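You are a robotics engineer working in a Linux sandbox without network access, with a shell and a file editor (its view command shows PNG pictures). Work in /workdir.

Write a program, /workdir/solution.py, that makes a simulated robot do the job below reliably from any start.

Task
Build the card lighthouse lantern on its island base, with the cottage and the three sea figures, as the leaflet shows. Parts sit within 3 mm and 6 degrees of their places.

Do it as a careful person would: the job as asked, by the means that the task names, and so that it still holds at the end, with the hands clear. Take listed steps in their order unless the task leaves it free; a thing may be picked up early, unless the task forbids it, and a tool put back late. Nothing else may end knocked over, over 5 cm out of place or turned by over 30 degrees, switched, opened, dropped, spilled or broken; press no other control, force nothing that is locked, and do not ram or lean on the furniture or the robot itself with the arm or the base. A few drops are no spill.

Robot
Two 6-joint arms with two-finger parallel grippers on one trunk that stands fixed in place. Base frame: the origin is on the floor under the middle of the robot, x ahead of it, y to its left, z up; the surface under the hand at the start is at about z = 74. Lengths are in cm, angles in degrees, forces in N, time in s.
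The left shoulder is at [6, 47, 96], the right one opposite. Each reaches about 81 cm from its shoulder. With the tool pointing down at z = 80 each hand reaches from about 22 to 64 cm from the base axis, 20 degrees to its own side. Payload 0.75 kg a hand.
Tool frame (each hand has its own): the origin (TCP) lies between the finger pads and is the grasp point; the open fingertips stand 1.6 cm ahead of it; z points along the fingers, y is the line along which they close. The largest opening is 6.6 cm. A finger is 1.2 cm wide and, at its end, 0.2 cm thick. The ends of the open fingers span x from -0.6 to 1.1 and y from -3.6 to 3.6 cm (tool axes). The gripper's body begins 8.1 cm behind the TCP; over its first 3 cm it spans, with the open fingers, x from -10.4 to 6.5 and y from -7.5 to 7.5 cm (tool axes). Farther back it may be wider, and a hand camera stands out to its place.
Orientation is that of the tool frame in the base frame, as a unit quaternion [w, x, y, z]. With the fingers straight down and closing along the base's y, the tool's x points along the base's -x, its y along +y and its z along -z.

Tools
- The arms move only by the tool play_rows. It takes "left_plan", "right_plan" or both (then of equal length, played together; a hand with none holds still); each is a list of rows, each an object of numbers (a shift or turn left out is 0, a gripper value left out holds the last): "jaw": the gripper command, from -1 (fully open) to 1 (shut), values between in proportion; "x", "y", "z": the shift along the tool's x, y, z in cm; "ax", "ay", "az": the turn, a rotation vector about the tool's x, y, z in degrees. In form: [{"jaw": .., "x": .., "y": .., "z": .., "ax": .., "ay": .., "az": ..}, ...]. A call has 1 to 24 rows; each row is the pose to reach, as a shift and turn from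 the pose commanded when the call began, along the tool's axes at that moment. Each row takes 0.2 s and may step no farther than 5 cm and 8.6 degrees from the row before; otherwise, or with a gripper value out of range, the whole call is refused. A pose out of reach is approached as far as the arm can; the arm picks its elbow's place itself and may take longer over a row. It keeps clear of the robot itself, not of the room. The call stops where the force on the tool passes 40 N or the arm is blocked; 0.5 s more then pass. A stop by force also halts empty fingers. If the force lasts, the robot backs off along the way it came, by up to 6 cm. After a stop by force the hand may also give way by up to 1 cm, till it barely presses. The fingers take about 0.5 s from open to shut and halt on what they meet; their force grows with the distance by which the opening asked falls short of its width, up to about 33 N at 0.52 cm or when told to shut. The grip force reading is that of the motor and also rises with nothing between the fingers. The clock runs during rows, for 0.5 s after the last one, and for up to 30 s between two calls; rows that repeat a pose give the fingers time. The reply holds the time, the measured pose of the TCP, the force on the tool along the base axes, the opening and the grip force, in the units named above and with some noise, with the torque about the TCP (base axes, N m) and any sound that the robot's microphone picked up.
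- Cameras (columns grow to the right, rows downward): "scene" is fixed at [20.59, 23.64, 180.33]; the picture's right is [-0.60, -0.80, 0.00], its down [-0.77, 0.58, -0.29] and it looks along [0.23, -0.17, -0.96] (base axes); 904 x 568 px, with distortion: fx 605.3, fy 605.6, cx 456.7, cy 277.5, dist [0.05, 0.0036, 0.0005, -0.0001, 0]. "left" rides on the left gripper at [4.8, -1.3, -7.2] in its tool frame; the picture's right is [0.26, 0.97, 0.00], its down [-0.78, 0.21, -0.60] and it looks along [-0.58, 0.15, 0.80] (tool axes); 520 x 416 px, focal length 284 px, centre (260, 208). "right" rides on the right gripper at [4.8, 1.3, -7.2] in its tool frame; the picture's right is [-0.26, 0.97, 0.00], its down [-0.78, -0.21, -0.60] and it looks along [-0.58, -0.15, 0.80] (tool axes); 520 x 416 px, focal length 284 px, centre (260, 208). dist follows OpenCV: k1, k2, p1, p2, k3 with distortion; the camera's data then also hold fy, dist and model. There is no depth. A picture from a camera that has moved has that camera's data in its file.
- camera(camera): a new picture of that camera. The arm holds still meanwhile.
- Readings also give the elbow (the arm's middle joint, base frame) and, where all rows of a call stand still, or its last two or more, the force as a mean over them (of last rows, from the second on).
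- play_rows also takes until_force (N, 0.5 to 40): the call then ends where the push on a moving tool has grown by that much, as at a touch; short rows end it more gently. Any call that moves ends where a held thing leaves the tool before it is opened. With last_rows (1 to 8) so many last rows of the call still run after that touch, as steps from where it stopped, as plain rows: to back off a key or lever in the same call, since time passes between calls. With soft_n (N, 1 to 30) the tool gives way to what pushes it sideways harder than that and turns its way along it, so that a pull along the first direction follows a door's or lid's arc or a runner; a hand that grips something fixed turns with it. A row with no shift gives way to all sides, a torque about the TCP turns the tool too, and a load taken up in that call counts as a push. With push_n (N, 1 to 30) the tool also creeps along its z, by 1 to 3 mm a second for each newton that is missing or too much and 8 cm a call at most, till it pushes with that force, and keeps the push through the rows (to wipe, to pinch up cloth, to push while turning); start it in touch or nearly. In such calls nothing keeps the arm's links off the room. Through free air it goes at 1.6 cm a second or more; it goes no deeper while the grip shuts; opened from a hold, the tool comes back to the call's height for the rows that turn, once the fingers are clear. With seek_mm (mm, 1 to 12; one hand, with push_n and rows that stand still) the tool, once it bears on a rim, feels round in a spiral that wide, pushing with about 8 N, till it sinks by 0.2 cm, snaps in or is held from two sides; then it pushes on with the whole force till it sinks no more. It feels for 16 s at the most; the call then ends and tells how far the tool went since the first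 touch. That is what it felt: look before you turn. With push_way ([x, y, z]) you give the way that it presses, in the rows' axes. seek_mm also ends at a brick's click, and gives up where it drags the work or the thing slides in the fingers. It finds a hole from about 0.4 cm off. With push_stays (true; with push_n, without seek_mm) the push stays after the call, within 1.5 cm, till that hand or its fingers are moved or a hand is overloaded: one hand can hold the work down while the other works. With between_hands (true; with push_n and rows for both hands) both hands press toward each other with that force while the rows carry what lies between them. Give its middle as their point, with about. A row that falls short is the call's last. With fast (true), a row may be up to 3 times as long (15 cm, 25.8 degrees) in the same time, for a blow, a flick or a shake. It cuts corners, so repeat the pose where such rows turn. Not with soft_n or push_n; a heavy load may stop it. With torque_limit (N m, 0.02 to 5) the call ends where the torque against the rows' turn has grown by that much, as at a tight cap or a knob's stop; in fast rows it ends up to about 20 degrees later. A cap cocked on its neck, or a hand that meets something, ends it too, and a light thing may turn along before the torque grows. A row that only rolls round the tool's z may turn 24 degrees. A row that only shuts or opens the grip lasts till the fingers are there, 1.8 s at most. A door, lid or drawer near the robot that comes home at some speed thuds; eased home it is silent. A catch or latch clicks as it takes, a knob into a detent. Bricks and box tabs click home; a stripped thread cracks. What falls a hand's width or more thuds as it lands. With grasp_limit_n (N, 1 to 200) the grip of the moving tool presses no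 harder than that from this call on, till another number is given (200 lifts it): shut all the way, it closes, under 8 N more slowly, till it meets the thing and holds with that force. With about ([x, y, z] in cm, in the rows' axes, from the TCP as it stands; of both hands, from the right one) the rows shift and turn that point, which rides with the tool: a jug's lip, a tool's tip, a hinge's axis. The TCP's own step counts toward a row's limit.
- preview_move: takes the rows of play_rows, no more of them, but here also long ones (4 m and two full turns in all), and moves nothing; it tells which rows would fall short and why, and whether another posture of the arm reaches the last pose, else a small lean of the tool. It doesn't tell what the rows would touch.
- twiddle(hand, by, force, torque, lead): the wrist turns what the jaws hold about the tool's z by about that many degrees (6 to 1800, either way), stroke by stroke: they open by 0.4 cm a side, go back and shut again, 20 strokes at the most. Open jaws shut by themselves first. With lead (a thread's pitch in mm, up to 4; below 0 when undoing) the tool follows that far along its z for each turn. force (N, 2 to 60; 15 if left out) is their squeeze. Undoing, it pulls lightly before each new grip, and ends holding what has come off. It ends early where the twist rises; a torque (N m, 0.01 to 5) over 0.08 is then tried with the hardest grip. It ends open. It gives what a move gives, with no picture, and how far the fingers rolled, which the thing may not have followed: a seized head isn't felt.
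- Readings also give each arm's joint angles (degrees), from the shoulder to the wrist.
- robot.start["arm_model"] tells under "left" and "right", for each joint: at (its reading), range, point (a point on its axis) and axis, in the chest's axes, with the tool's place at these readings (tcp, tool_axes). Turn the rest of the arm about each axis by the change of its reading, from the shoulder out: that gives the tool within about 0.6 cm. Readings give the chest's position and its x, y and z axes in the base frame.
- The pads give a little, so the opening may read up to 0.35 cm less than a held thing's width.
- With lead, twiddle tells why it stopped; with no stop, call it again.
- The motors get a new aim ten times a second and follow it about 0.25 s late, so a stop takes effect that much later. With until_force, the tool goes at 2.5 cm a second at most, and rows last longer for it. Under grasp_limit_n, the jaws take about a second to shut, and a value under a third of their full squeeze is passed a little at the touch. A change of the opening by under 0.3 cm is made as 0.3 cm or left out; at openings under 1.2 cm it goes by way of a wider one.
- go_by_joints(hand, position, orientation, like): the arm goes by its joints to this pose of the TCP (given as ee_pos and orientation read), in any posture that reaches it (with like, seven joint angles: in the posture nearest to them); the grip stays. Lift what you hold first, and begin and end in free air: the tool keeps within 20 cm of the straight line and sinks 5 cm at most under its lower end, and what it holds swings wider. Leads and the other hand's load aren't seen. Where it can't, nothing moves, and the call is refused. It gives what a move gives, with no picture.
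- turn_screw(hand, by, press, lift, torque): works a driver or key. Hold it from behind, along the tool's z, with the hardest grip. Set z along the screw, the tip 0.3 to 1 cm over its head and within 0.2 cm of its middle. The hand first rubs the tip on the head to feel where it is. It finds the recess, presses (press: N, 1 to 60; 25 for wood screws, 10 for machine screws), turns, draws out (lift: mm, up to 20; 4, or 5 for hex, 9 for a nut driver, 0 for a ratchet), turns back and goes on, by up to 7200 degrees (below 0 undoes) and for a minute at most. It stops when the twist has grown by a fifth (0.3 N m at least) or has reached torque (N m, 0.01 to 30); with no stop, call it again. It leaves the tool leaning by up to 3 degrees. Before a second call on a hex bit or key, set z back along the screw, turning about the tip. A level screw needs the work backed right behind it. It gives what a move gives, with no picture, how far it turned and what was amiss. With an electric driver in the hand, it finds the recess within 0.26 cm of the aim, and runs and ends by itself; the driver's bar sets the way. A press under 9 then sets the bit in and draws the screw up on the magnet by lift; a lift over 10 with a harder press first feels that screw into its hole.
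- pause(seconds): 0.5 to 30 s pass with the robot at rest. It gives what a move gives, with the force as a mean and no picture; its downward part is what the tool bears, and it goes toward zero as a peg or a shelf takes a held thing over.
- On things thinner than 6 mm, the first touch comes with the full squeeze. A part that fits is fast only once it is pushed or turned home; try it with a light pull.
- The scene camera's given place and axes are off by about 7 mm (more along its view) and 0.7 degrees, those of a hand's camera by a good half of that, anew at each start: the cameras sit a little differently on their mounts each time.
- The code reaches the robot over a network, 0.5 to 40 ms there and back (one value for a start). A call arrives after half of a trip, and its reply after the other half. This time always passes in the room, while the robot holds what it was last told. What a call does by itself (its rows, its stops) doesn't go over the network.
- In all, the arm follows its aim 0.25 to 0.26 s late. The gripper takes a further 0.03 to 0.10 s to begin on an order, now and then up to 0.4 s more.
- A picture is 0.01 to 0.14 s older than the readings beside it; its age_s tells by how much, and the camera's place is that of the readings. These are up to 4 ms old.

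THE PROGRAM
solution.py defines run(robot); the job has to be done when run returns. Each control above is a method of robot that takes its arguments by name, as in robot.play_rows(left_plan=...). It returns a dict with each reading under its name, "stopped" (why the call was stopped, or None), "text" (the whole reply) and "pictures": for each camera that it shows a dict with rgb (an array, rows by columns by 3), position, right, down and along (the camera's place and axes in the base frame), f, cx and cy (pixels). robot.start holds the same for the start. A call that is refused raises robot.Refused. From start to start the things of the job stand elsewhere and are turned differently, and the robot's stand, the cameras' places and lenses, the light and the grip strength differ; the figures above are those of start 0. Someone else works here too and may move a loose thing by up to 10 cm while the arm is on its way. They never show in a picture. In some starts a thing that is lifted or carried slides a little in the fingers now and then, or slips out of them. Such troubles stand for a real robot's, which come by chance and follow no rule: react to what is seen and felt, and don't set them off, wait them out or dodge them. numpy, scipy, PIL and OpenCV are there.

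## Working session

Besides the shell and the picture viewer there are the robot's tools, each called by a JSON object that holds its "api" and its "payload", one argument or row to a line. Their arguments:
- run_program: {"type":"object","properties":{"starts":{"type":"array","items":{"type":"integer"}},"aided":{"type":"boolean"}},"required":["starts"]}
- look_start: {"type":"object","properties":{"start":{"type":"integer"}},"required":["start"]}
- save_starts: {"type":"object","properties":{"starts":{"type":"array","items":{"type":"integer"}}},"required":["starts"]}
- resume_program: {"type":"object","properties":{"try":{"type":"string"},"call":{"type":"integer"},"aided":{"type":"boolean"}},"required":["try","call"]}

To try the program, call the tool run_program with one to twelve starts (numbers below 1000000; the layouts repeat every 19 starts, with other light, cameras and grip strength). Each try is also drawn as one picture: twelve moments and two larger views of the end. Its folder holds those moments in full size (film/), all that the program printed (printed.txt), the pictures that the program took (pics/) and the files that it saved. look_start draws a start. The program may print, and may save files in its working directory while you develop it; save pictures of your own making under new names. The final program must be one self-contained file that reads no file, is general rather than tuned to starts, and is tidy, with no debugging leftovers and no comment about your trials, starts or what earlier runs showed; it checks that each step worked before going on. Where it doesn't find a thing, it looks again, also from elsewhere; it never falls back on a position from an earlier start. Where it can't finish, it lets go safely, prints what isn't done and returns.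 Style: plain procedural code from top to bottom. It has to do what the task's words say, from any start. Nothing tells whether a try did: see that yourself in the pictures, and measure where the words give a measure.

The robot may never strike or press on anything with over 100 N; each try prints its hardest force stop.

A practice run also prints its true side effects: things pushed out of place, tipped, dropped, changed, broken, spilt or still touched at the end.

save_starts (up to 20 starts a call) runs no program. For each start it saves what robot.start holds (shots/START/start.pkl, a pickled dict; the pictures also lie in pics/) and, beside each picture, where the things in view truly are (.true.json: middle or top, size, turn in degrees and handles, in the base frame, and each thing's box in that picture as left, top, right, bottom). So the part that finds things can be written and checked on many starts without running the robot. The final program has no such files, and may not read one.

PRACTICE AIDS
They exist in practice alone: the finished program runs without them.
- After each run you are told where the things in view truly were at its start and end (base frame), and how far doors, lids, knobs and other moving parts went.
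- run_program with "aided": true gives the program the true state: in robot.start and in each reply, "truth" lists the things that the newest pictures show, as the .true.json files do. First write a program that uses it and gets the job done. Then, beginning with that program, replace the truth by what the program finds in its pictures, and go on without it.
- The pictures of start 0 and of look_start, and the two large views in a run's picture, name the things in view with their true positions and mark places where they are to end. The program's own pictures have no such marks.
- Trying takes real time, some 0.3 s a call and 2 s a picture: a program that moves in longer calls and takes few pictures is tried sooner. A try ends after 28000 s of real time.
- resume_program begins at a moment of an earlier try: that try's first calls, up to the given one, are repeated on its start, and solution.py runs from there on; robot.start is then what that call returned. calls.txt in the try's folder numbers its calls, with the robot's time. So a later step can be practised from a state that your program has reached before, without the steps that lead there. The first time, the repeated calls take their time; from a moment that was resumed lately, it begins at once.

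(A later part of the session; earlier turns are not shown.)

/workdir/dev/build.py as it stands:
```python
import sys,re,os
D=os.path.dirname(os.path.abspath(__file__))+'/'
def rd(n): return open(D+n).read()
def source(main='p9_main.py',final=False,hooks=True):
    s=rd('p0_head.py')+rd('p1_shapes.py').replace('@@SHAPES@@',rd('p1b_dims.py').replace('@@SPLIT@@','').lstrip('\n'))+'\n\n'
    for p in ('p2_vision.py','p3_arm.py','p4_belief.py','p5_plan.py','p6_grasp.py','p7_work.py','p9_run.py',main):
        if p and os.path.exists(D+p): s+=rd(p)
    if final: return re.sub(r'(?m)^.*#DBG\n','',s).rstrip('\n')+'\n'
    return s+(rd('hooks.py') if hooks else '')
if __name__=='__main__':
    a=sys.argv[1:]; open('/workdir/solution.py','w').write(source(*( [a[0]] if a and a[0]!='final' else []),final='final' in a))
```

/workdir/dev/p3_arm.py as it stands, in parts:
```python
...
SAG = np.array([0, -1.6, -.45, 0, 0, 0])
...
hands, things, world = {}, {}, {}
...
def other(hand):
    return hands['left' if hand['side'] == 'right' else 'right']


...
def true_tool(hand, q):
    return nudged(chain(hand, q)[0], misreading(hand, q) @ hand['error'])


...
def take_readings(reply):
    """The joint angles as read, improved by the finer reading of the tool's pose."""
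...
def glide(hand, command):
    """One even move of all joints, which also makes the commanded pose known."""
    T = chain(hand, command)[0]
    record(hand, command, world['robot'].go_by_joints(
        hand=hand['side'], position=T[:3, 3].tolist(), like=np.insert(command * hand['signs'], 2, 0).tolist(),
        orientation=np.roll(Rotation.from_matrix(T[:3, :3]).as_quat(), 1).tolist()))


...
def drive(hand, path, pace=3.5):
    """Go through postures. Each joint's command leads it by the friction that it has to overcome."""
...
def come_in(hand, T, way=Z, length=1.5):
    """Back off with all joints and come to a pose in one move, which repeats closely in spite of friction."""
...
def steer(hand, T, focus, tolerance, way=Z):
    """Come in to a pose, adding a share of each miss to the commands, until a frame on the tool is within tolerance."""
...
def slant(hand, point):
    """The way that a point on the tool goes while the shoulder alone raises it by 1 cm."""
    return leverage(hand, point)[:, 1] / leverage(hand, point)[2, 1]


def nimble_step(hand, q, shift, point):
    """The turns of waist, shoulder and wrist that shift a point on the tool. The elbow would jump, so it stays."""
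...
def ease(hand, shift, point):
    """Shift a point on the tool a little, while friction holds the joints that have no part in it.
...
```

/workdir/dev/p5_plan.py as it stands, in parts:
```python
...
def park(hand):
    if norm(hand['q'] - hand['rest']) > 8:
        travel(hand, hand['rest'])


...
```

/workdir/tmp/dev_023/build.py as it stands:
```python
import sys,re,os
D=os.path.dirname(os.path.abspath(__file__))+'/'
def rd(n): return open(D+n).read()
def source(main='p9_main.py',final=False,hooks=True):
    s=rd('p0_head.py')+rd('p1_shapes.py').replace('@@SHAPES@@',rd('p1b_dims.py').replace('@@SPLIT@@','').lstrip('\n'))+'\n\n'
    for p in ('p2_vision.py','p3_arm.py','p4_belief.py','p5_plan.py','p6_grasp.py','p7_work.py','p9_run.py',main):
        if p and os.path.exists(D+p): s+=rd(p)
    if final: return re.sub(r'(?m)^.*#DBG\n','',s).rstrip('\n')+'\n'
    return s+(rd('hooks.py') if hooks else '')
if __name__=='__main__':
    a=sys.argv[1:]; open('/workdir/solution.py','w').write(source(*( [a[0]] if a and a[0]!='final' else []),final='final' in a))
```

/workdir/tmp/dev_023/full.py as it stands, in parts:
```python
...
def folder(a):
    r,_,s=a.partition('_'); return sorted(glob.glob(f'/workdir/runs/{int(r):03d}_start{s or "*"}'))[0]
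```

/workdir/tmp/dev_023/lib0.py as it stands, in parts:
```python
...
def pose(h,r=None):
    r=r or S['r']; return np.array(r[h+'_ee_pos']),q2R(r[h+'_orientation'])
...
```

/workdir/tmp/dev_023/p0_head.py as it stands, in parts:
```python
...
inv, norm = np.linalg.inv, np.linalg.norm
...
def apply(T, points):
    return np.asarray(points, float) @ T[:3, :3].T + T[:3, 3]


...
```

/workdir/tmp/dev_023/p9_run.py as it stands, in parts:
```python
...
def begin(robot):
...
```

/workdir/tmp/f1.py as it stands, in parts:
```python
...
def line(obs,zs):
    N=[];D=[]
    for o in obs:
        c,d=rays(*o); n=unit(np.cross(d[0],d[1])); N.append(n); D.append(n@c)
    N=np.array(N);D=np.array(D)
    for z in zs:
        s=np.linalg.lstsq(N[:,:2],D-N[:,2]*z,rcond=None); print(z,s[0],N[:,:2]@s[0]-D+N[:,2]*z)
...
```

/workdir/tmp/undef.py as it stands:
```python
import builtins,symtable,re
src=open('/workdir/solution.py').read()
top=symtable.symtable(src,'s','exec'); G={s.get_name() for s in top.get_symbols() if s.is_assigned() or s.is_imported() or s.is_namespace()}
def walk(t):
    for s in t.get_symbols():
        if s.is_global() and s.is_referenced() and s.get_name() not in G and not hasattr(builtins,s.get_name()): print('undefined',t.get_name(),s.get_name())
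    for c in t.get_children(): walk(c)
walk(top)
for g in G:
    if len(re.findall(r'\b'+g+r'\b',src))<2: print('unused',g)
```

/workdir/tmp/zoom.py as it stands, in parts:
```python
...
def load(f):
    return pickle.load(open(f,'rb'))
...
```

```bash
cd /workdir; export OMP_NUM_THREADS=1; cat > tmp/q1.py <<'E'
import sys; sys.path.insert(0,'/workdir/dev')
from full import *
d=folder(sys.argv[1])
for n in range(int(sys.argv[2]),int(sys.argv[3])+1):
    s=load(d+'/s%03d.pk'%n); h=s['hands'][sys.argv[4]]
    if s['side']==sys.argv[4]: print(n,h['load'],'q',h['q'],'c-q',h['command']-h['q'],'n-q',h['neutral']-h['q'],'sag',h['sag'])
E
python tmp/q1.py 23_21 143 175 left; sed -n 545,556p runs/023_start21/calls.txt | cut -c1-330; grep -h -B1 "dipped glazing" runs/023_start{23,24,28,29}/log.txt | grep -v '^--' | cut -d' ' -f2- | paste - - | cut -c1-150
```

```text
143 None q [-18.17  47.85  64.27 -36.93  70.79 101.27] c-q [ 0.07 -0.12 -1.27 -0.42 -0.08 -0.17] n-q [ -18.93   -7.51   -4.49   20.06  -22.27 -248.89] sag [-0.04 -1.49 -0.52 -0.08 -0.08  0.06]
144 None q [-19.81  52.4   63.39 -38.51  67.3  102.3 ] c-q [-0.24 -0.5  -0.56 -0.4  -0.45  0.44] n-q [-0.1  -1.72 -0.2  -0.28 -0.33  0.32] sag [-0.09 -1.68 -0.26 -0.24 -0.28  0.27]
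145 light q [-40.38  39.48  55.83  -3.1   51.82   7.69] c-q [-0.18 -0.41  0.05 -0.17 -0.47  0.25] n-q [-0.04 -1.63 -0.31 -0.05 -0.35  0.13] sag [-0.09 -1.68 -0.26 -0.24 -0.28  0.27]
147 light q [-40.44  39.54  60.26  -2.9   46.08   7.99] c-q [-0.15 -0.31 -0.08 -0.16 -0.33  0.31] n-q [-0.01 -1.53 -0.44 -0.04 -0.21  0.19] sag [-0.04 -1.56 -0.35 -0.02 -0.34  0.05]
149 light q [-40.47  40.43  60.22  -2.93  46.21   8.08] c-q [ 0.01 -0.54 -0.4  -0.01 -0.35  0.1 ] n-q [ 0.01 -1.76 -0.4  -0.01 -0.35  0.1 ] sag [-0.04 -1.56 -0.35 -0.02 -0.34  0.05]
151 None q [-40.39  39.19  54.42  -2.82  53.21   8.08] c-q [ 0.09 -2.84 -0.2  -0.   -0.61  0.15] n-q [-0.06 -0.52  5.41 -0.11 -7.34  0.11] sag [-0.04 -1.56 -0.35 -0.02 -0.34  0.05]
153 None q [-22.47  43.62  67.83  36.39  68.21 -95.41] c-q [ 0.09 -0.07 -1.15  0.14 -0.1  -0.1 ] n-q [-17.98  -4.95  -8.01 -39.32 -22.35 103.59] sag [-0.04 -1.56 -0.35 -0.02 -0.34  0.05]
154 None q [-22.06  50.26  65.16  40.2   67.29 -99.24] c-q [-0.13 -0.65 -0.32  0.42 -0.71 -0.39] n-q [ 0.01 -1.87  0.04  0.3  -0.59 -0.27] sag [ 0.   -1.81 -0.04  0.24 -0.54 -0.21]
155 glazing q [-40.28  39.96  46.59  -2.41  61.09   6.87] c-q [-0.15 -3.44  1.16 -0.14 -1.4   0.19] n-q [-0.01 -2.22  0.8  -0.02 -1.28  0.07] sag [ 0.   -1.81 -0.04  0.24 -0.54 -0.21]
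157 glazing q [-40.22  36.31  57.28  -3.53  50.48   7.78] c-q [-0.12 -3.04  0.4  -0.33 -0.77  0.06] n-q [ 0.02 -1.82  0.04 -0.21 -0.65 -0.06] sag [-0.   -1.78 -0.02 -0.13 -0.63 -0.13]
159 glazing q [-40.1   39.39  57.19  -3.82  50.59   7.87] c-q [-0.31 -0.54  0.13  0.08  0.6  -0.15] n-q [-0.   -1.76  0.13  0.08 -0.63 -0.15] sag [-0.   -1.78 -0.02 -0.13 -0.63 -0.13]
161 None q [-40.21  39.73  49.81  -3.63  58.38   7.77] c-q [ 0.15 -1.95 -1.01 -0.29  0.39  0.  ] n-q [-0.21 -1.6   7.51 -0.11 -8.63 -0.04] sag [-0.   -1.78 -0.02 -0.13 -0.63 -0.13]
163 None q [-41.41  24.09  75.03  -1.11  52.02   4.79] c-q [-0.14 -2.61 -0.28  0.16  0.16 -0.18] n-q [  0.99  14.05 -17.71  -2.63  -2.26   2.93] sag [-0.   -1.78 -0.02 -0.13 -0.63 -0.13]
165 None q [-38.27  33.08  57.22  -7.41  53.51   6.7 ] c-q [-0.22 -0.29 -0.79 -0.24 -0.8   0.17] n-q [-2.15  5.05  0.11  3.67 -3.75  1.02] sag [-0.   -1.78 -0.02 -0.13 -0.63 -0.13]
166 None q [-38.88  36.49  59.48  -7.91  44.97   7.08] c-q [-0.22 -0.41  0.2  -0.11 -0.54  0.22] n-q [-0.08 -1.63 -0.16  0.01 -0.42  0.1 ] sag [-0.06 -1.66 -0.13 -0.02 -0.46  0.06]
167 glazing q [-35.49  31.11  69.69 -32.12  37.47  45.49] c-q [-0.15 -0.19 -0.3  -0.09 -0.01 -0.09] n-q [-0.01 -1.41 -0.66  0.03  0.11 -0.21] sag [-0.06 -1.66 -0.13 -0.02 -0.46  0.06]
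169 glazing q [-35.38  29.83  76.59 -42.93  29.68  57.58] c-q [-0.23 -0.38  0.18 -0.17 -0.52 -0.08] n-q [-0.09 -1.6  -0.18 -0.05 -0.4  -0.2 ] sag [-0.08 -1.61 -0.18 -0.14 -0.35 -0.03]
171 glazing q [-35.45  32.92  76.59 -43.    29.39  57.9 ] c-q [ 0.09 -0.32 -0.17  0.02 -0.34 -0.52] n-q [-0.05 -1.54 -0.17  0.02 -0.34 -0.52] sag [-0.08 -1.61 -0.18 -0.14 -0.35 -0.03]
173 None q [-35.54  30.36  73.08 -36.63  33.58  49.98] c-q [-0.08 -2.65 -0.85  0.05  0.27 -0.26] n-q [ 0.04  1.02  3.34 -6.35 -4.54  7.4 ] sag [-0.08 -1.61 -0.18 -0.14 -0.35 -0.03]
175 None q [-54.34  46.81  69.38  16.89 101.57  23.78] c-q [ 0.36  0.16 -1.35 -0.09  0.03 -0.21] n-q [ 18.84 -15.43   7.03 -59.87 -72.53  33.6 ] sag [-0.08 -1.61 -0.18 -0.14 -0.35 -0.03]
545 893.5 s camera
546 893.6 s camera
547 895.5 s go_by_joints
548 896.3 s go_by_joints
549 897.0 s go_by_joints
550 897.8 s go_by_joints
551 898.5 s go_by_joints
552 899.3 s go_by_joints
553 900.1 s go_by_joints
554 900.8 s go_by_joints
555 901.6 s go_by_joints
556 902.9 s go_by_joints
    ease [-0.00 0.68 0.00 0.00 0.00 0.00] [-0.02 0.13 0.47 0.02 -0.14 0.01]	  dipped glazing [0.02 0.03 -1.88]
    ease [-0.00 0.55 0.00 0.00 0.00 0.00] [-0.00 0.10 -0.03 -0.02 0.06 -0.02]	  dipped glazing [0.06 -0.01 -1.16]
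    ease [-0.00 0.51 0.00 0.00 0.00 0.00] [-0.01 0.14 -0.01 0.01 -0.11 0.01]	  dipped glazing [0.07 -0.01 -0.46]
    ease [-0.00 0.41 0.00 0.00 0.00 0.00] [-0.01 0.02 0.02 -0.01 -0.11 -0.02]	  dipped glazing [0.09 -0.00 0.00]
    ease [0.00 0.73 0.00 0.00 0.00 0.00] [0.01 0.01 0.08 -0.03 -0.22 -0.02]	  dipped glazing [-0.14 0.10 -2.48]
    ease [0.00 0.73 0.00 0.00 0.00 0.00] [-0.02 0.21 0.02 0.11 0.13 0.01]	  dipped glazing [-0.07 0.02 -1.38]
    ease [0.00 0.61 0.00 0.00 0.00 0.00] [-0.00 0.06 -0.08 -0.19 -0.10 0.01]	  dipped glazing [-0.05 0.09 -0.72]
    ease [0.00 0.63 0.00 0.00 0.00 0.00] [-0.00 0.19 0.03 0.13 0.20 0.02]	  dipped glazing [0.04 -0.04 0.28]
    ease [0.00 0.70 0.00 0.00 0.00 0.00] [-0.04 -0.16 0.37 -0.18 -0.49 0.00]	  dipped glazing [-0.07 0.20 -2.39]
    ease [0.00 0.71 0.00 0.00 0.00 0.00] [-0.01 -0.21 -0.00 -0.21 -0.09 0.09]	  dipped glazing [-0.03 0.26 -1.85]
    ease [0.00 0.70 0.00 0.00 0.00 0.00] [-0.01 0.05 0.01 -0.02 -0.01 -0.02]	  dipped glazing [-0.14 0.19 -0.73]
    ease [0.00 0.65 0.00 0.00 0.00 0.00] [-0.01 -0.26 -0.08 -0.10 -0.08 0.01]	  dipped glazing [-0.13 0.24 -0.37]
    ease [0.00 0.74 0.00 0.00 0.00 0.00] [-0.02 -0.15 0.26 -0.07 -0.44 0.01]	  dipped glazing [-0.17 0.16 -2.60]
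    ease [0.00 0.76 0.00 0.00 0.00 0.00] [-0.01 0.15 0.00 -0.01 0.15 0.01]	  dipped glazing [-0.08 0.10 -1.54]
    ease [0.00 0.68 0.00 0.00 0.00 0.00] [-0.00 -0.05 -0.02 -0.02 0.03 0.01]	  dipped glazing [-0.03 0.08 -0.83]
    ease [0.00 0.74 0.00 0.00 0.00 0.00] [0.01 -0.10 0.02 -0.11 -0.09 0.08]	  dipped glazing [0.00 0.08 -0.12]
    ease [0.00 0.11 0.00 0.00 0.00 0.00] [0.01 -0.08 -0.03 -0.00 -0.00 0.00]	  dipped glazing [-0.01 0.08 -0.11]
```

```bash
cd /workdir; cat > dev/m_ease.py <<'E'
def run(robot):
    begin(robot); rng=np.random.default_rng(1); rows=[]
    P=dict(left=[[-40,38,57,-3,50,8],[-20,26,85,10,69,0],[-30,34,65,-40,50,80]],right=[[35,36,58,8,80,-57],[42,42,59,47,40,105],[20,22,95,0,45,0]])
    for side,h in hands.items():
        park(other(h))
        for k,q in enumerate(P[side]):
            q=np.array(q,float); drive(h,[q]); T=true_tool(h,q)
            for rep in range(4):
                q0=h['q']; come_in(h,T); qa=h['q']; ca=h['command']
                take_readings(robot.pause(seconds=2)); rows.append(('come',side,k,q0,ca,qa,h['q']))
                for i in range(14):
                    q0=h['q']; c=q0+SAG
                    s=rng.choice([.8,.8,0,-.5,.1,-.1]); c[1]+=s+np.sign(s)*1.22
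                    if q0[1]>q[1]+2.5: s=-1.5; c[1]=q0[1]+SAG[1]+s-1.22
                    c[0]+=rng.uniform(-.6,.6); c[4]+=rng.uniform(-1.2,1.2); c[2]+=rng.uniform(-.6,.6); c[3]+=rng.uniform(-.5,.5)
                    glide(h,c); rows.append(('ease',side,k,q0,c,h['q'],s))
        park(h)
    import pickle; pickle.dump(rows,open('rows.pk','wb'))
E
python dev/build.py m_ease.py; python tmp/undef.py
```

```text
unused advance
unused sort_cards
unused X
unused _os
unused recover
unused swing
```

{"api": "run_program", "payload": {
  "starts": [2,21],
  "aided": true
}}

```text
start 2: the program ran to its end; ended at 391 s after 420 calls; force stops 0; side effects: none; picture: runs/024_start2/film.png
truly, at the start (base frame, cm): widest tower drum middle [59.8, 18.0, 76.5], turned -90.0 degrees; wide tower drum middle [46.2, 26.6, 76.5], turned 7.0 degrees; medium tower drum middle [37.4, 12.0, 76.5], turned -110.0 degrees; narrow tower drum middle [51.0, 40.3, 75.6], turned -175.0 degrees; narrowest tower drum middle [74.6, 26.8, 75.6], turned -124.0 degrees; tower gallery middle [37.2, 29.5, 75.9], turned 81.0 degrees; battery tea light middle [54.0, 17.0, 76.4], turned -60.0 degrees; lantern glazing middle [61.4, 37.7, 76.0], turned -156.0 degrees; lantern dome middle [34.2, 19.7, 76.8], turned 3.0 degrees; cottage gable middle [60.5, -21.0, 78.5], turned -90.0 degrees; cottage gable middle [60.5, -30.5, 78.5], turned -90.0 degrees; cottage wall middle [53.0, -20.4, 76.9], turned -90.0 degrees; cottage wall middle [53.0, -30.4, 76.9], turned -90.0 degrees; cottage roof middle [32.5, -1.4, 77.4], turned 164.0 degrees; whale figure middle [45.0, -21.2, 77.2], turned -90.0 degrees; seahorse figure middle [45.0, -30.5, 78.1], turned -90.0 degrees
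truly, at the end (base frame, cm): widest tower drum middle [59.8, 18.0, 76.5], turned -90.0 degrees; wide tower drum middle [46.2, 26.6, 76.5], turned 7.0 degrees; medium tower drum middle [37.4, 12.0, 76.5], turned -110.0 degrees; narrow tower drum middle [51.0, 40.3, 75.6], turned -175.0 degrees; narrowest tower drum middle [74.6, 26.8, 75.6], turned -124.0 degrees; tower gallery middle [37.2, 29.5, 75.9], turned 81.0 degrees; battery tea light middle [54.0, 17.0, 76.4], turned -60.0 degrees; lantern glazing middle [61.4, 37.7, 76.0], turned -156.0 degrees; lantern dome middle [34.2, 19.7, 76.8], turned 3.0 degrees; cottage gable middle [60.5, -21.0, 78.5], turned -90.0 degrees; cottage gable middle [60.5, -30.5, 78.5], turned -90.0 degrees; cottage wall middle [53.0, -20.4, 76.9], turned -90.0 degrees; cottage wall middle [53.0, -30.4, 76.9], turned -90.0 degrees; cottage roof middle [32.5, -1.4, 77.4], turned 164.0 degrees; whale figure middle [45.0, -21.2, 77.2], turned -90.0 degrees; seahorse figure middle [45.0, -30.5, 78.1], turned -90.0 degrees

start 21: the program ran to its end; ended at 393 s after 420 calls; force stops 0; side effects: none; picture: runs/024_start21/film.png
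truly, at the start (base frame, cm): widest tower drum middle [59.8, 18.0, 76.5], turned -90.0 degrees; wide tower drum middle [46.2, 26.6, 76.5], turned 7.0 degrees; medium tower drum middle [37.4, 12.0, 76.5], turned -110.0 degrees; narrow tower drum middle [51.0, 40.3, 75.6], turned -175.0 degrees; narrowest tower drum middle [74.6, 26.8, 75.6], turned -124.0 degrees; tower gallery middle [37.2, 29.5, 75.9], turned 81.0 degrees; battery tea light middle [54.0, 17.0, 76.4], turned -60.0 degrees; lantern glazing middle [61.4, 37.7, 76.0], turned -156.0 degrees; lantern dome middle [34.2, 19.7, 76.8], turned 3.0 degrees; cottage gable middle [60.5, -21.0, 78.5], turned -90.0 degrees; cottage gable middle [60.5, -30.5, 78.5], turned -90.0 degrees; cottage wall middle [53.0, -20.4, 76.9], turned -90.0 degrees; cottage wall middle [53.0, -30.4, 76.9], turned -90.0 degrees; cottage roof middle [32.5, -1.4, 77.4], turned 164.0 degrees; whale figure middle [45.0, -21.2, 77.2], turned -90.0 degrees; seahorse figure middle [45.0, -30.5, 78.1], turned -90.0 degrees
truly, at the end (base frame, cm): widest tower drum middle [59.8, 18.0, 76.5], turned -90.0 degrees; wide tower drum middle [46.2, 26.6, 76.5], turned 7.0 degrees; medium tower drum middle [37.4, 12.0, 76.5], turned -110.0 degrees; narrow tower drum middle [51.0, 40.3, 75.6], turned -175.0 degrees; narrowest tower drum middle [74.6, 26.8, 75.6], turned -124.0 degrees; tower gallery middle [37.2, 29.5, 75.9], turned 81.0 degrees; battery tea light middle [54.0, 17.0, 76.4], turned -60.0 degrees; lantern glazing middle [61.4, 37.7, 76.0], turned -156.0 degrees; lantern dome middle [34.2, 19.7, 76.8], turned 3.0 degrees; cottage gable middle [60.5, -21.0, 78.5], turned -90.0 degrees; cottage gable middle [60.5, -30.5,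 78.5], turned -90.0 degrees; cottage wall middle [53.0, -20.4, 76.9], turned -90.0 degrees; cottage wall middle [53.0, -30.4, 76.9], turned -90.0 degrees; cottage roof middle [32.5, -1.4, 77.4], turned 164.0 degrees; whale figure middle [45.0, -21.2, 77.2], turned -90.0 degrees; seahorse figure middle [45.0, -30.5, 78.1], turned -90.0 degrees
```

```bash
cd /workdir; export OMP_NUM_THREADS=1; python dev/build.py; cat tmp/plot.py | head -30; cat > tmp/e3.py <<'E'
import pickle,numpy as np,cv2
np.set_printoptions(precision=2,suppress=True,linewidth=170)
SAG=np.array([0,-1.6,-.45,0,0,0])
R=[(s,)+r for s in (2,21) for r in pickle.load(open(f'/workdir/runs/024_start{s}/rows.pk','rb'))]
for r in R:
    if r[1]=='come' and r[0]==2: print(r[2],r[3],'c-q',r[5]-r[6]-SAG,'creep',r[7]-r[6])
E=[r for r in R if r[1]=='ease']
im=np.full((4*260,6*260,3),255,'u1')
for row,j in enumerate((0,1,2,4)):
    for col,(side,k) in enumerate([(s,k) for s in ('left','right') for k in range(3)]):
        sc={0:180,1:40,2:150,4:100}[j]; o=np.array([col*260+130,row*260+130])
        for a,b in (((-120,0),(120,0)),((0,-120),(0,120)),((-120,120),(120,-120))): cv2.line(im,tuple(map(int,o+a)),tuple(map(int,o+b)),(200,200,200),1)
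        for t in np.arange(-3,3.1,.5 if j else .25): 
            if abs(t*sc)<125: cv2.line(im,(int(o[0]+t*sc),int(o[1]-3)),(int(o[0]+t*sc),int(o[1]+3)),(0,0,0),1)
        cv2.putText(im,f'j{j} {side}{k}',tuple(map(int,o-(120,110))),0,.45,(0,0,0),1)
        for r in E:
            if r[2]==side and r[3]==k:
                x=(r[5]-r[4]-SAG)[j]; y=(r[6]-r[4])[j]
                cv2.circle(im,(int(o[0]+x*sc),int(o[1]-y*sc)),2,(0,0,255) if r[7]>.5 else (255,0,0) if r[7]<-.3 else (0,150,0),-1 if r[0]==2 else 1)
cv2.imwrite('/workdir/tmp/a.png',im)
E
python tmp/e3.py
```

```text
import numpy as np,cv2
COL=[(0,0,0),(0,0,220),(0,160,0),(220,0,0),(0,160,220),(200,0,200),(160,160,0)]
def plot(series,title='',w=1500,h=170,dots=True):
    im=np.full((h,w,3),255,'u1'); lo=min(np.nanmin(s) for s in series); hi=max(np.nanmax(s) for s in series)+1e-9; n=max(len(s) for s in series)
    st=10**np.floor(np.log10((hi-lo)/2)); st*=2 if (hi-lo)/st>10 else 1
    Y=lambda v:int(h-8-(v-lo)/(hi-lo)*(h-16))
    for g in np.arange(np.ceil(lo/st),hi/st): cv2.line(im,(0,Y(g*st)),(w,Y(g*st)),(225,225,225)); cv2.putText(im,f'{g*st:.2g}',(0,Y(g*st)+4),0,.35,(90,90,90))
    for s,c in zip(series,COL):
        P=np.array([(35+i*(w-40)//max(n-1,1),Y(v)) for i,v in enumerate(s)]); cv2.polylines(im,[P],False,c,1,cv2.LINE_AA)
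        for p in P if dots else (): cv2.circle(im,tuple(map(int,p)),2,c,-1)
    cv2.putText(im,title,(40,14),0,.5,(0,0,0)); return im
left 0 c-q [-0.16  1.18  0.79 -0.29 -0.76 -0.1 ] creep [-0.05  0.1   0.24 -0.07 -0.17  0.02]
left 0 c-q [-0.12  1.26  0.49 -0.18 -0.42 -0.1 ] creep [-0.02  0.07  0.2  -0.07 -0.12 -0.  ]
left 0 c-q [-0.17  1.19  0.73 -0.09 -0.82 -0.19] creep [-0.03  0.16  0.15 -0.09 -0.23  0.01]
left 0 c-q [-0.13  1.33  0.38 -0.3  -0.31  0.  ] creep [-0.08  0.12  0.19  0.02 -0.2  -0.08]
left 1 c-q [-0.19  1.4   0.59 -0.13 -0.37 -0.11] creep [-0.06  0.1   0.13 -0.04 -0.09 -0.02]
left 1 c-q [-0.14  1.47  0.56 -0.21 -0.29 -0.19] creep [-0.04  0.18  0.18 -0.2  -0.22 -0.01]
left 1 c-q [-0.23  1.49  0.48 -0.   -0.18 -0.41] creep [-0.11  0.13  0.13 -0.01 -0.07 -0.11]
left 1 c-q [-0.15  1.53  0.37 -0.13 -0.09 -0.02] creep [-0.    0.09  0.29 -0.04 -0.28 -0.01]
left 2 c-q [-0.23  1.32  0.29  0.   -0.2  -0.29] creep [-0.19  0.1   0.11  0.51 -0.1  -0.4 ]
left 2 c-q [-0.06  1.35  0.49 -0.89 -0.23  0.63] creep [-0.01  0.07  0.31 -0.22 -0.23  0.18]
left 2 c-q [-0.18  1.18  0.56 -0.41 -0.4   0.12] creep [-0.05 -0.01  0.2  -0.02 -0.1   0.07]
left 2 c-q [-0.16  1.44  0.29 -0.51 -0.21  0.34] creep [-0.02  0.11  0.19 -0.13 -0.12  0.19]
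right 0 c-q [-0.21  1.13  0.84 -0.02 -0.65 -0.02] creep [-0.05  0.08  0.28 -0.1  -0.21 -0.02]
right 0 c-q [-0.19  1.45  0.2   0.07  0.01 -0.03] creep [-0.02  0.1   0.15 -0.01 -0.07  0.01]
right 0 c-q [-0.26  1.34  0.5   0.16 -0.28 -0.53] creep [-0.01  0.05  0.15 -0.08 -0.08 -0.  ]
right 0 c-q [-0.04  1.34  0.4  -0.23 -0.18  0.07] creep [-0.01  0.03  0.29 -0.12 -0.15 -0.01]
right 1 c-q [-0.16  1.3   0.3   0.03 -0.16  0.28] creep [-0.07  0.1   0.38  0.41 -0.32 -0.39]
right 1 c-q [-0.19  1.36  0.14  0.11  0.06  0.27] creep [-0.1   0.35 -0.02  0.19  0.07 -0.  ]
right 1 c-q [-0.22  1.29  0.42  0.62 -0.25 -0.45] creep [-0.05  0.09  0.17  0.19 -0.12 -0.13]
right 1 c-q [-0.23  1.3   0.44  0.61 -0.29 -0.24] creep [-0.1   0.16  0.09  0.19 -0.07 -0.12]
right 2 c-q [-0.22  1.39  0.58  0.08 -0.38 -0.25] creep [-0.06  0.11  0.15  0.01 -0.16 -0.01]
right 2 c-q [-0.28  1.32  0.71  0.18 -0.6  -0.54] creep [-0.05  0.04  0.17 -0.08 -0.15  0.01]
right 2 c-q [-0.09  1.3   0.75 -0.24 -0.71 -0.13] creep [-0.02  0.08  0.12 -0.01 -0.19 -0.  ]
right 2 c-q [-0.14  1.32  0.67 -0.31 -0.6  -0.02] creep [-0.08  0.08  0.23 -0.07 -0.26 -0.  ]
```

View /workdir/tmp/a.png

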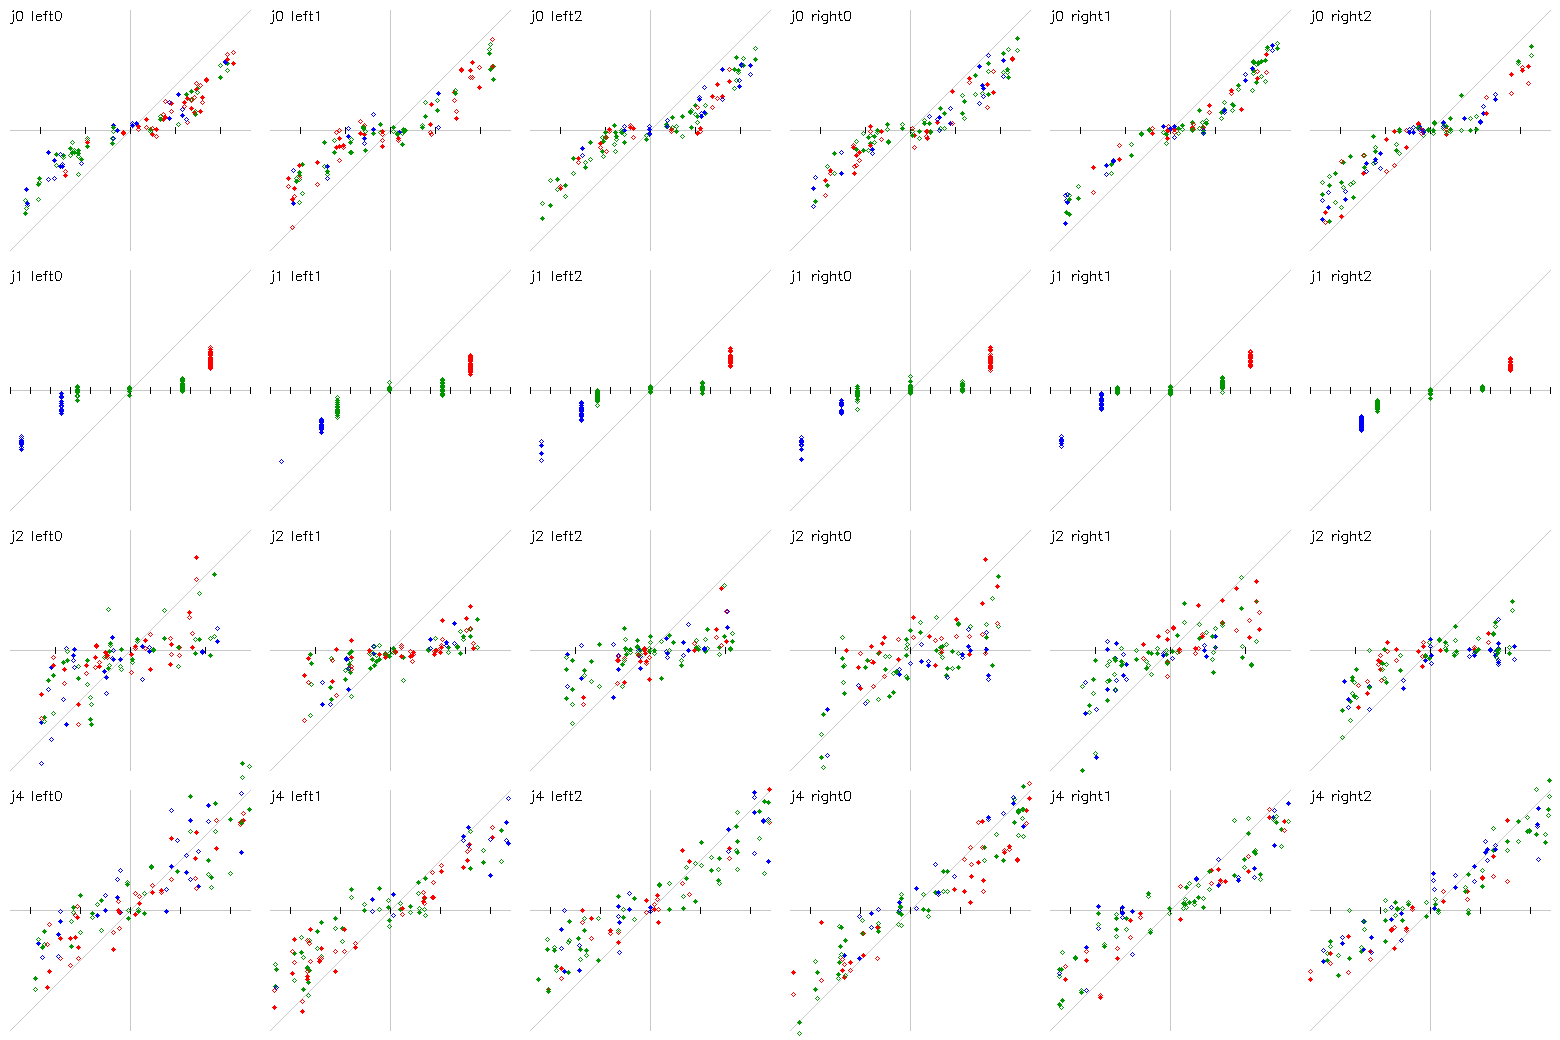

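```bash
cd /workdir; cat > dev/m_ease.py <<'E'
def run(robot):
    begin(robot); rng=np.random.default_rng(1); rows=[]
    P=dict(left=[[-40,38,57,-3,50,8],[-20,26,85,10,69,0],[-30,34,65,-40,50,80]],right=[[35,36,58,8,80,-57],[42,42,59,47,40,105],[20,22,95,0,45,0]])
    S2=np.array([0,-1.6,-.45,0,-.12,0]); F2=np.array([.17,1.22,0,0,.23,0])
    for side,h in hands.items():
        park(other(h))
        tip=lambda: apply(h['tool'],(0,0,4.5))
        def ease2(shift):
            step=nimble_step(h,h['q'],shift,tip()); glide(h,h['q']+S2+step+np.sign(step)*F2)
        for k,q in enumerate(P[side]):
            q=np.array(q,float); drive(h,[q]); T=true_tool(h,q)
            steer(h,T,pose(),.01)
            for rep in range(12):
                mode=rep%3; come_in(h,T); p=[tip()]
                if mode==1: glide(h,h['q']+S2)
                if mode==2: take_readings(robot.pause(seconds=1))
                p.append(tip())
                take_readings(robot.pause(seconds=2)); p.append(tip()); arc=slant(h,tip())
                for i in range(2):
                    if mode==0: ease(h,-.8*arc,tip())
                    else: ease2(-.8*arc)
                    p.append(tip())
                rows.append(('dip',side,k,mode,np.array(p)-apply(T,(0,0,4.5)),arc))
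                for i in range(2):
                    goal=tip()+np.r_[rng.normal(0,.13,2),-.8*i]; e=[goal-tip()]
                    for n in range(3):
                        (ease2 if mode else lambda s:ease(h,s,tip()))(goal-tip()); e.append(goal-tip())
                    take_readings(robot.pause(seconds=1.5)); e.append(goal-tip())
                    rows.append(('line',side,k,mode,np.array(e),arc))
        park(h)
    import pickle; pickle.dump(rows,open('rows.pk','wb'))
E
python dev/build.py m_ease.py
```

```text
(no output)
```

{"api": "run_program", "payload": {
  "starts": [3,22],
  "aided": true
}}

```text
start 3: the program ran to its end; ended at 1176 s after 1068 calls; force stops 0; side effects: none; picture: runs/025_start3/film.png
truly, at the start (base frame, cm): widest tower drum middle [59.5, 15.3, 76.5], turned -71.0 degrees; wide tower drum middle [38.8, 6.5, 76.5], turned -9.0 degrees; medium tower drum middle [57.8, 27.8, 76.5], turned 10.0 degrees; narrow tower drum middle [70.4, 35.3, 75.6], turned 1.0 degrees; narrowest tower drum middle [43.9, 18.9, 76.5], turned -151.0 degrees; tower gallery middle [35.1, 27.4, 75.9], turned 89.0 degrees; battery tea light middle [30.4, -12.3, 75.9], turned 15.0 degrees; lantern glazing middle [73.8, 25.6, 76.0], turned -162.0 degrees; lantern dome middle [44.7, 32.4, 76.3], turned 151.0 degrees; cottage gable middle [60.5, -21.0, 78.5], turned -90.0 degrees; cottage gable middle [60.5, -30.5, 78.5], turned -90.0 degrees; cottage wall middle [53.0, -20.4, 76.9], turned -90.0 degrees; cottage wall middle [53.0, -30.4, 76.9], turned -90.0 degrees; cottage roof middle [37.5, -4.0, 77.4], turned -90.0 degrees; whale figure middle [45.0, -21.1, 77.2], turned -90.0 degrees; seahorse figure middle [45.0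, -30.5, 78.1], turned -90.0 degrees
truly, at the end (base frame, cm): widest tower drum middle [59.5, 15.3, 76.5], turned -71.0 degrees; wide tower drum middle [38.8, 6.5, 76.5], turned -9.0 degrees; medium tower drum middle [57.8, 27.8, 76.5], turned 10.0 degrees; narrow tower drum middle [70.4, 35.3, 75.6], turned 1.0 degrees; narrowest tower drum middle [43.9, 18.9, 76.5], turned -151.0 degrees; tower gallery middle [35.1, 27.4, 75.9], turned 89.0 degrees; battery tea light middle [30.4, -12.3, 75.9], turned 15.0 degrees; lantern glazing middle [73.8, 25.6, 76.0], turned -162.0 degrees; lantern dome middle [44.7, 32.4, 76.3], turned 151.0 degrees; cottage gable middle [60.5, -21.0, 78.5], turned -90.0 degrees; cottage gable middle [60.5, -30.5, 78.5], turned -90.0 degrees; cottage wall middle [53.0, -20.4, 76.9], turned -90.0 degrees; cottage wall middle [53.0, -30.4, 76.9], turned -90.0 degrees; cottage roof middle [37.5, -4.0, 77.4], turned -90.0 degrees; whale figure middle [45.0, -21.1, 77.2], turned -90.0 degrees; seahorse figure middle [45.0, -30.5, 78.1], turned -90.0 degrees

start 22: the program ran to its end; ended at 1148 s after 1068 calls; force stops 0; side effects: none; picture: runs/025_start22/film.png
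truly, at the start (base frame, cm): widest tower drum middle [59.5, 15.3, 76.5], turned -71.0 degrees; wide tower drum middle [38.8, 6.5, 76.5], turned -9.0 degrees; medium tower drum middle [57.8, 27.8, 76.5], turned 10.0 degrees; narrow tower drum middle [70.4, 35.2, 75.6], turned 1.0 degrees; narrowest tower drum middle [43.9, 18.9, 76.5], turned -151.0 degrees; tower gallery middle [35.1, 27.4, 75.9], turned 89.0 degrees; battery tea light middle [30.4, -12.3, 75.9], turned 14.0 degrees; lantern glazing middle [73.8, 25.6, 76.0], turned -162.0 degrees; lantern dome middle [44.7, 32.4, 76.3], turned 151.0 degrees; cottage gable middle [60.5, -21.0, 78.5], turned -90.0 degrees; cottage gable middle [60.5, -30.5, 78.5], turned -90.0 degrees; cottage wall middle [53.0, -20.4, 76.9], turned -90.0 degrees; cottage wall middle [53.0, -30.4, 76.9], turned -90.0 degrees; cottage roof middle [37.5, -4.0, 77.4], turned -90.0 degrees; whale figure middle [45.0, -21.2, 77.2], turned -90.0 degrees; seahorse figure middle [45.0, -30.5, 78.1], turned -90.0 degrees
truly, at the end (base frame, cm): widest tower drum middle [59.5, 15.3, 76.5], turned -71.0 degrees; wide tower drum middle [38.8, 6.5, 76.5], turned -9.0 degrees; medium tower drum middle [57.8, 27.8, 76.5], turned 10.0 degrees; narrow tower drum middle [70.4, 35.2, 75.6], turned 1.0 degrees; narrowest tower drum middle [43.9, 18.9, 76.5], turned -151.0 degrees; tower gallery middle [35.1, 27.4, 75.9], turned 89.0 degrees; battery tea light middle [30.4, -12.3, 75.9], turned 14.0 degrees; lantern glazing middle [73.8, 25.6, 76.0], turned -162.0 degrees; lantern dome middle [44.7, 32.4, 76.3], turned 151.0 degrees; cottage gable middle [60.5, -21.0, 78.5], turned -90.0 degrees; cottage gable middle [60.5, -30.5, 78.5],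 turned -90.0 degrees; cottage wall middle [53.0, -20.4, 76.9], turned -90.0 degrees; cottage wall middle [53.0, -30.4, 76.9], turned -90.0 degrees; cottage roof middle [37.5, -4.0, 77.4], turned -90.0 degrees; whale figure middle [45.0, -21.2, 77.2], turned -90.0 degrees; seahorse figure middle [45.0, -30.5, 78.1], turned -90.0 degrees
```

```bash
cd /workdir; export OMP_NUM_THREADS=1; python dev/build.py; cat > tmp/e4.py <<'E'
import pickle,numpy as np
np.set_printoptions(precision=3,suppress=True,linewidth=170)
R=[(s,)+r for s in (3,22) for r in pickle.load(open(f'/workdir/runs/025_start{s}/rows.pk','rb'))]
lat=lambda p,arc:(p-p[...,2:]*arc)[...,:2]
for mode in range(3):
    print('MODE',mode); A=[]
    for side in ('left','right'):
        for k in range(3):
            D=[r for r in R if r[1:5]==('dip',side,k,mode)]
            L=np.array([lat(r[5]-r[5][1],r[6]) for r in D]); Zz=np.array([(r[5]-r[5][1])[:,2] for r in D]); A.append(L)
            rep=np.mean([np.array([lat(r[5][1],r[6]) for r in D if r[0]==s]).std(0) for s in (3,22)],0)
            print(' ',side,k,'repeat sd',rep,'settle',-L[:,0].mean(0),'creep',L[:,2].mean(0),'dip1',L[:,3].mean(0),L[:,3].std(0),'dip2',L[:,4].mean(0),'z',Zz.mean(0))
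    A=np.vstack(A); print('  rms lateral',np.sqrt((A**2).sum(-1).mean(0)))
    E=np.array([lat(r[5],r[6]) for r in R if r[1]=='line' and r[4]==mode]); print('  line rms',np.sqrt((E**2).sum(-1).mean(0)),'within .06',(np.linalg.norm(E,axis=-1)<.06).mean(0),'any',(np.linalg.norm(E[:,:4],axis=-1)<.06).any(1).mean(),'creep',np.sqrt(((E[:,4]-E[:,3])**2).sum(-1).mean()))
E
python tmp/e4.py
```

```text
MODE 0
  left 0 repeat sd [0.024 0.021] settle [-0. -0.] creep [-0.062 -0.009] dip1 [-0.078 -0.04 ] [0.058 0.025] dip2 [-0.106 -0.026] z [ 0.     0.    -0.276 -1.083 -1.994]
  left 1 repeat sd [0.013 0.033] settle [-0. -0.] creep [-0.041 -0.038] dip1 [-0.007 -0.056] [0.078 0.038] dip2 [ 0.   -0.05] z [ 0.     0.    -0.187 -1.043 -1.8  ]
  left 2 repeat sd [0.026 0.018] settle [-0. -0.] creep [-0.069 -0.035] dip1 [-0.041 -0.019] [0.036 0.075] dip2 [-0.064 -0.023] z [ 0.     0.    -0.234 -1.007 -1.816]
  right 0 repeat sd [0.024 0.016] settle [-0. -0.] creep [ 0.032 -0.053] dip1 [ 0.029 -0.041] [0.042 0.021] dip2 [ 0.019 -0.051] z [ 0.     0.    -0.2   -0.945 -1.69 ]
  right 1 repeat sd [0.008 0.019] settle [-0. -0.] creep [ 0.027 -0.031] dip1 [ 0.013 -0.097] [0.022 0.051] dip2 [ 0.024 -0.062] z [ 0.     0.    -0.233 -1.23  -1.908]
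  right 2 repeat sd [0.011 0.024] settle [-0. -0.] creep [-0.004 -0.067] dip1 [-0.016 -0.061] [0.054 0.041] dip2 [-0.05  -0.074] z [ 0.     0.    -0.185 -1.099 -1.957]
  rms lateral [0.    0.    0.069 0.098 0.097]
  line rms [0.188 0.115 0.099 0.095 0.109] within .06 [0.104 0.198 0.365 0.354 0.25 ] any 0.6770833333333334 creep 0.05639029743130605
MODE 1
  left 0 repeat sd [0.035 0.026] settle [-0.055  0.009] creep [ 0.02  -0.006] dip1 [ 0.006 -0.025] [0.022 0.066] dip2 [ 0.005 -0.012] z [ 0.207  0.     0.08  -0.681 -1.453]
  left 1 repeat sd [0.02  0.035] settle [-0.007 -0.049] creep [ 0.028 -0.007] dip1 [ 0.042 -0.021] [0.024 0.021] dip2 [ 0.055 -0.034] z [ 0.108  0.     0.061 -0.558 -1.247]
  left 2 repeat sd [0.027 0.023] settle [-0.048  0.049] creep [ 0.018 -0.022] dip1 [0.009 0.042] [0.024 0.031] dip2 [-0.011  0.071] z [ 0.125  0.     0.068 -0.847 -1.671]
  right 0 repeat sd [0.032 0.025] settle [ 0.057 -0.033] creep [0.012 0.014] dip1 [0.041 0.011] [0.024 0.029] dip2 [0.116 0.038] z [ 0.073  0.     0.075 -0.704 -1.366]
  right 1 repeat sd [0.031 0.031] settle [ 0.033 -0.048] creep [0.01  0.011] dip1 [ 0.032 -0.008] [0.028 0.027] dip2 [ 0.041 -0.026] z [ 0.129  0.     0.072 -0.667 -1.502]
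  right 2 repeat sd [0.04  0.043] settle [-0.016 -0.067] creep [0.018 0.041] dip1 [0.036 0.035] [0.022 0.038] dip2 [0.033 0.038] z [ 0.088  0.     0.081 -0.549 -1.249]
  rms lateral [0.074 0.    0.038 0.061 0.091]
  line rms [0.168 0.085 0.084 0.085 0.092] within .06 [0.104 0.375 0.354 0.417 0.354] any 0.6770833333333334 creep 0.04578705248112644
MODE 2
  left 0 repeat sd [0.02 0.02] settle [-0.046 -0.019] creep [-0.027 -0.002] dip1 [-0.049 -0.054] [0.019 0.018] dip2 [-0.054 -0.019] z [ 0.201  0.    -0.11  -0.819 -1.605]
  left 1 repeat sd [0.02  0.045] settle [-0.032 -0.055] creep [-0.047 -0.014] dip1 [-0.013 -0.04 ] [0.036 0.035] dip2 [ 0.017 -0.061] z [ 0.186  0.    -0.075 -0.697 -1.402]
  left 2 repeat sd [0.018 0.011] settle [-0.055 -0.038] creep [-0.038  0.003] dip1 [-0.062  0.005] [0.009 0.037] dip2 [-0.083  0.02 ] z [ 0.215  0.    -0.105 -0.901 -1.708]
  right 0 repeat sd [0.019 0.019] settle [ 0.03  -0.016] creep [-0.005 -0.028] dip1 [ 0.006 -0.032] [0.017 0.017] dip2 [ 0.074 -0.009] z [ 0.162  0.    -0.078 -0.916 -1.611]
  right 1 repeat sd [0.031 0.036] settle [ 0.028 -0.056] creep [-0.    -0.032] dip1 [ 0.018 -0.033] [0.019 0.025] dip2 [ 0.029 -0.054] z [ 0.238  0.    -0.134 -0.95  -1.772]
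  right 2 repeat sd [0.03 0.03] settle [-0.011 -0.05 ] creep [-0.016 -0.026] dip1 [-0.02  -0.021] [0.029 0.024] dip2 [-0.019 -0.025] z [ 0.155  0.    -0.075 -0.737 -1.379]
  rms lateral [0.068 0.    0.043 0.06  0.083]
  line rms [0.199 0.084 0.077 0.08  0.089] within .06 [0.104 0.385 0.448 0.448 0.385] any 0.7395833333333334 creep 0.03964971308336589
```

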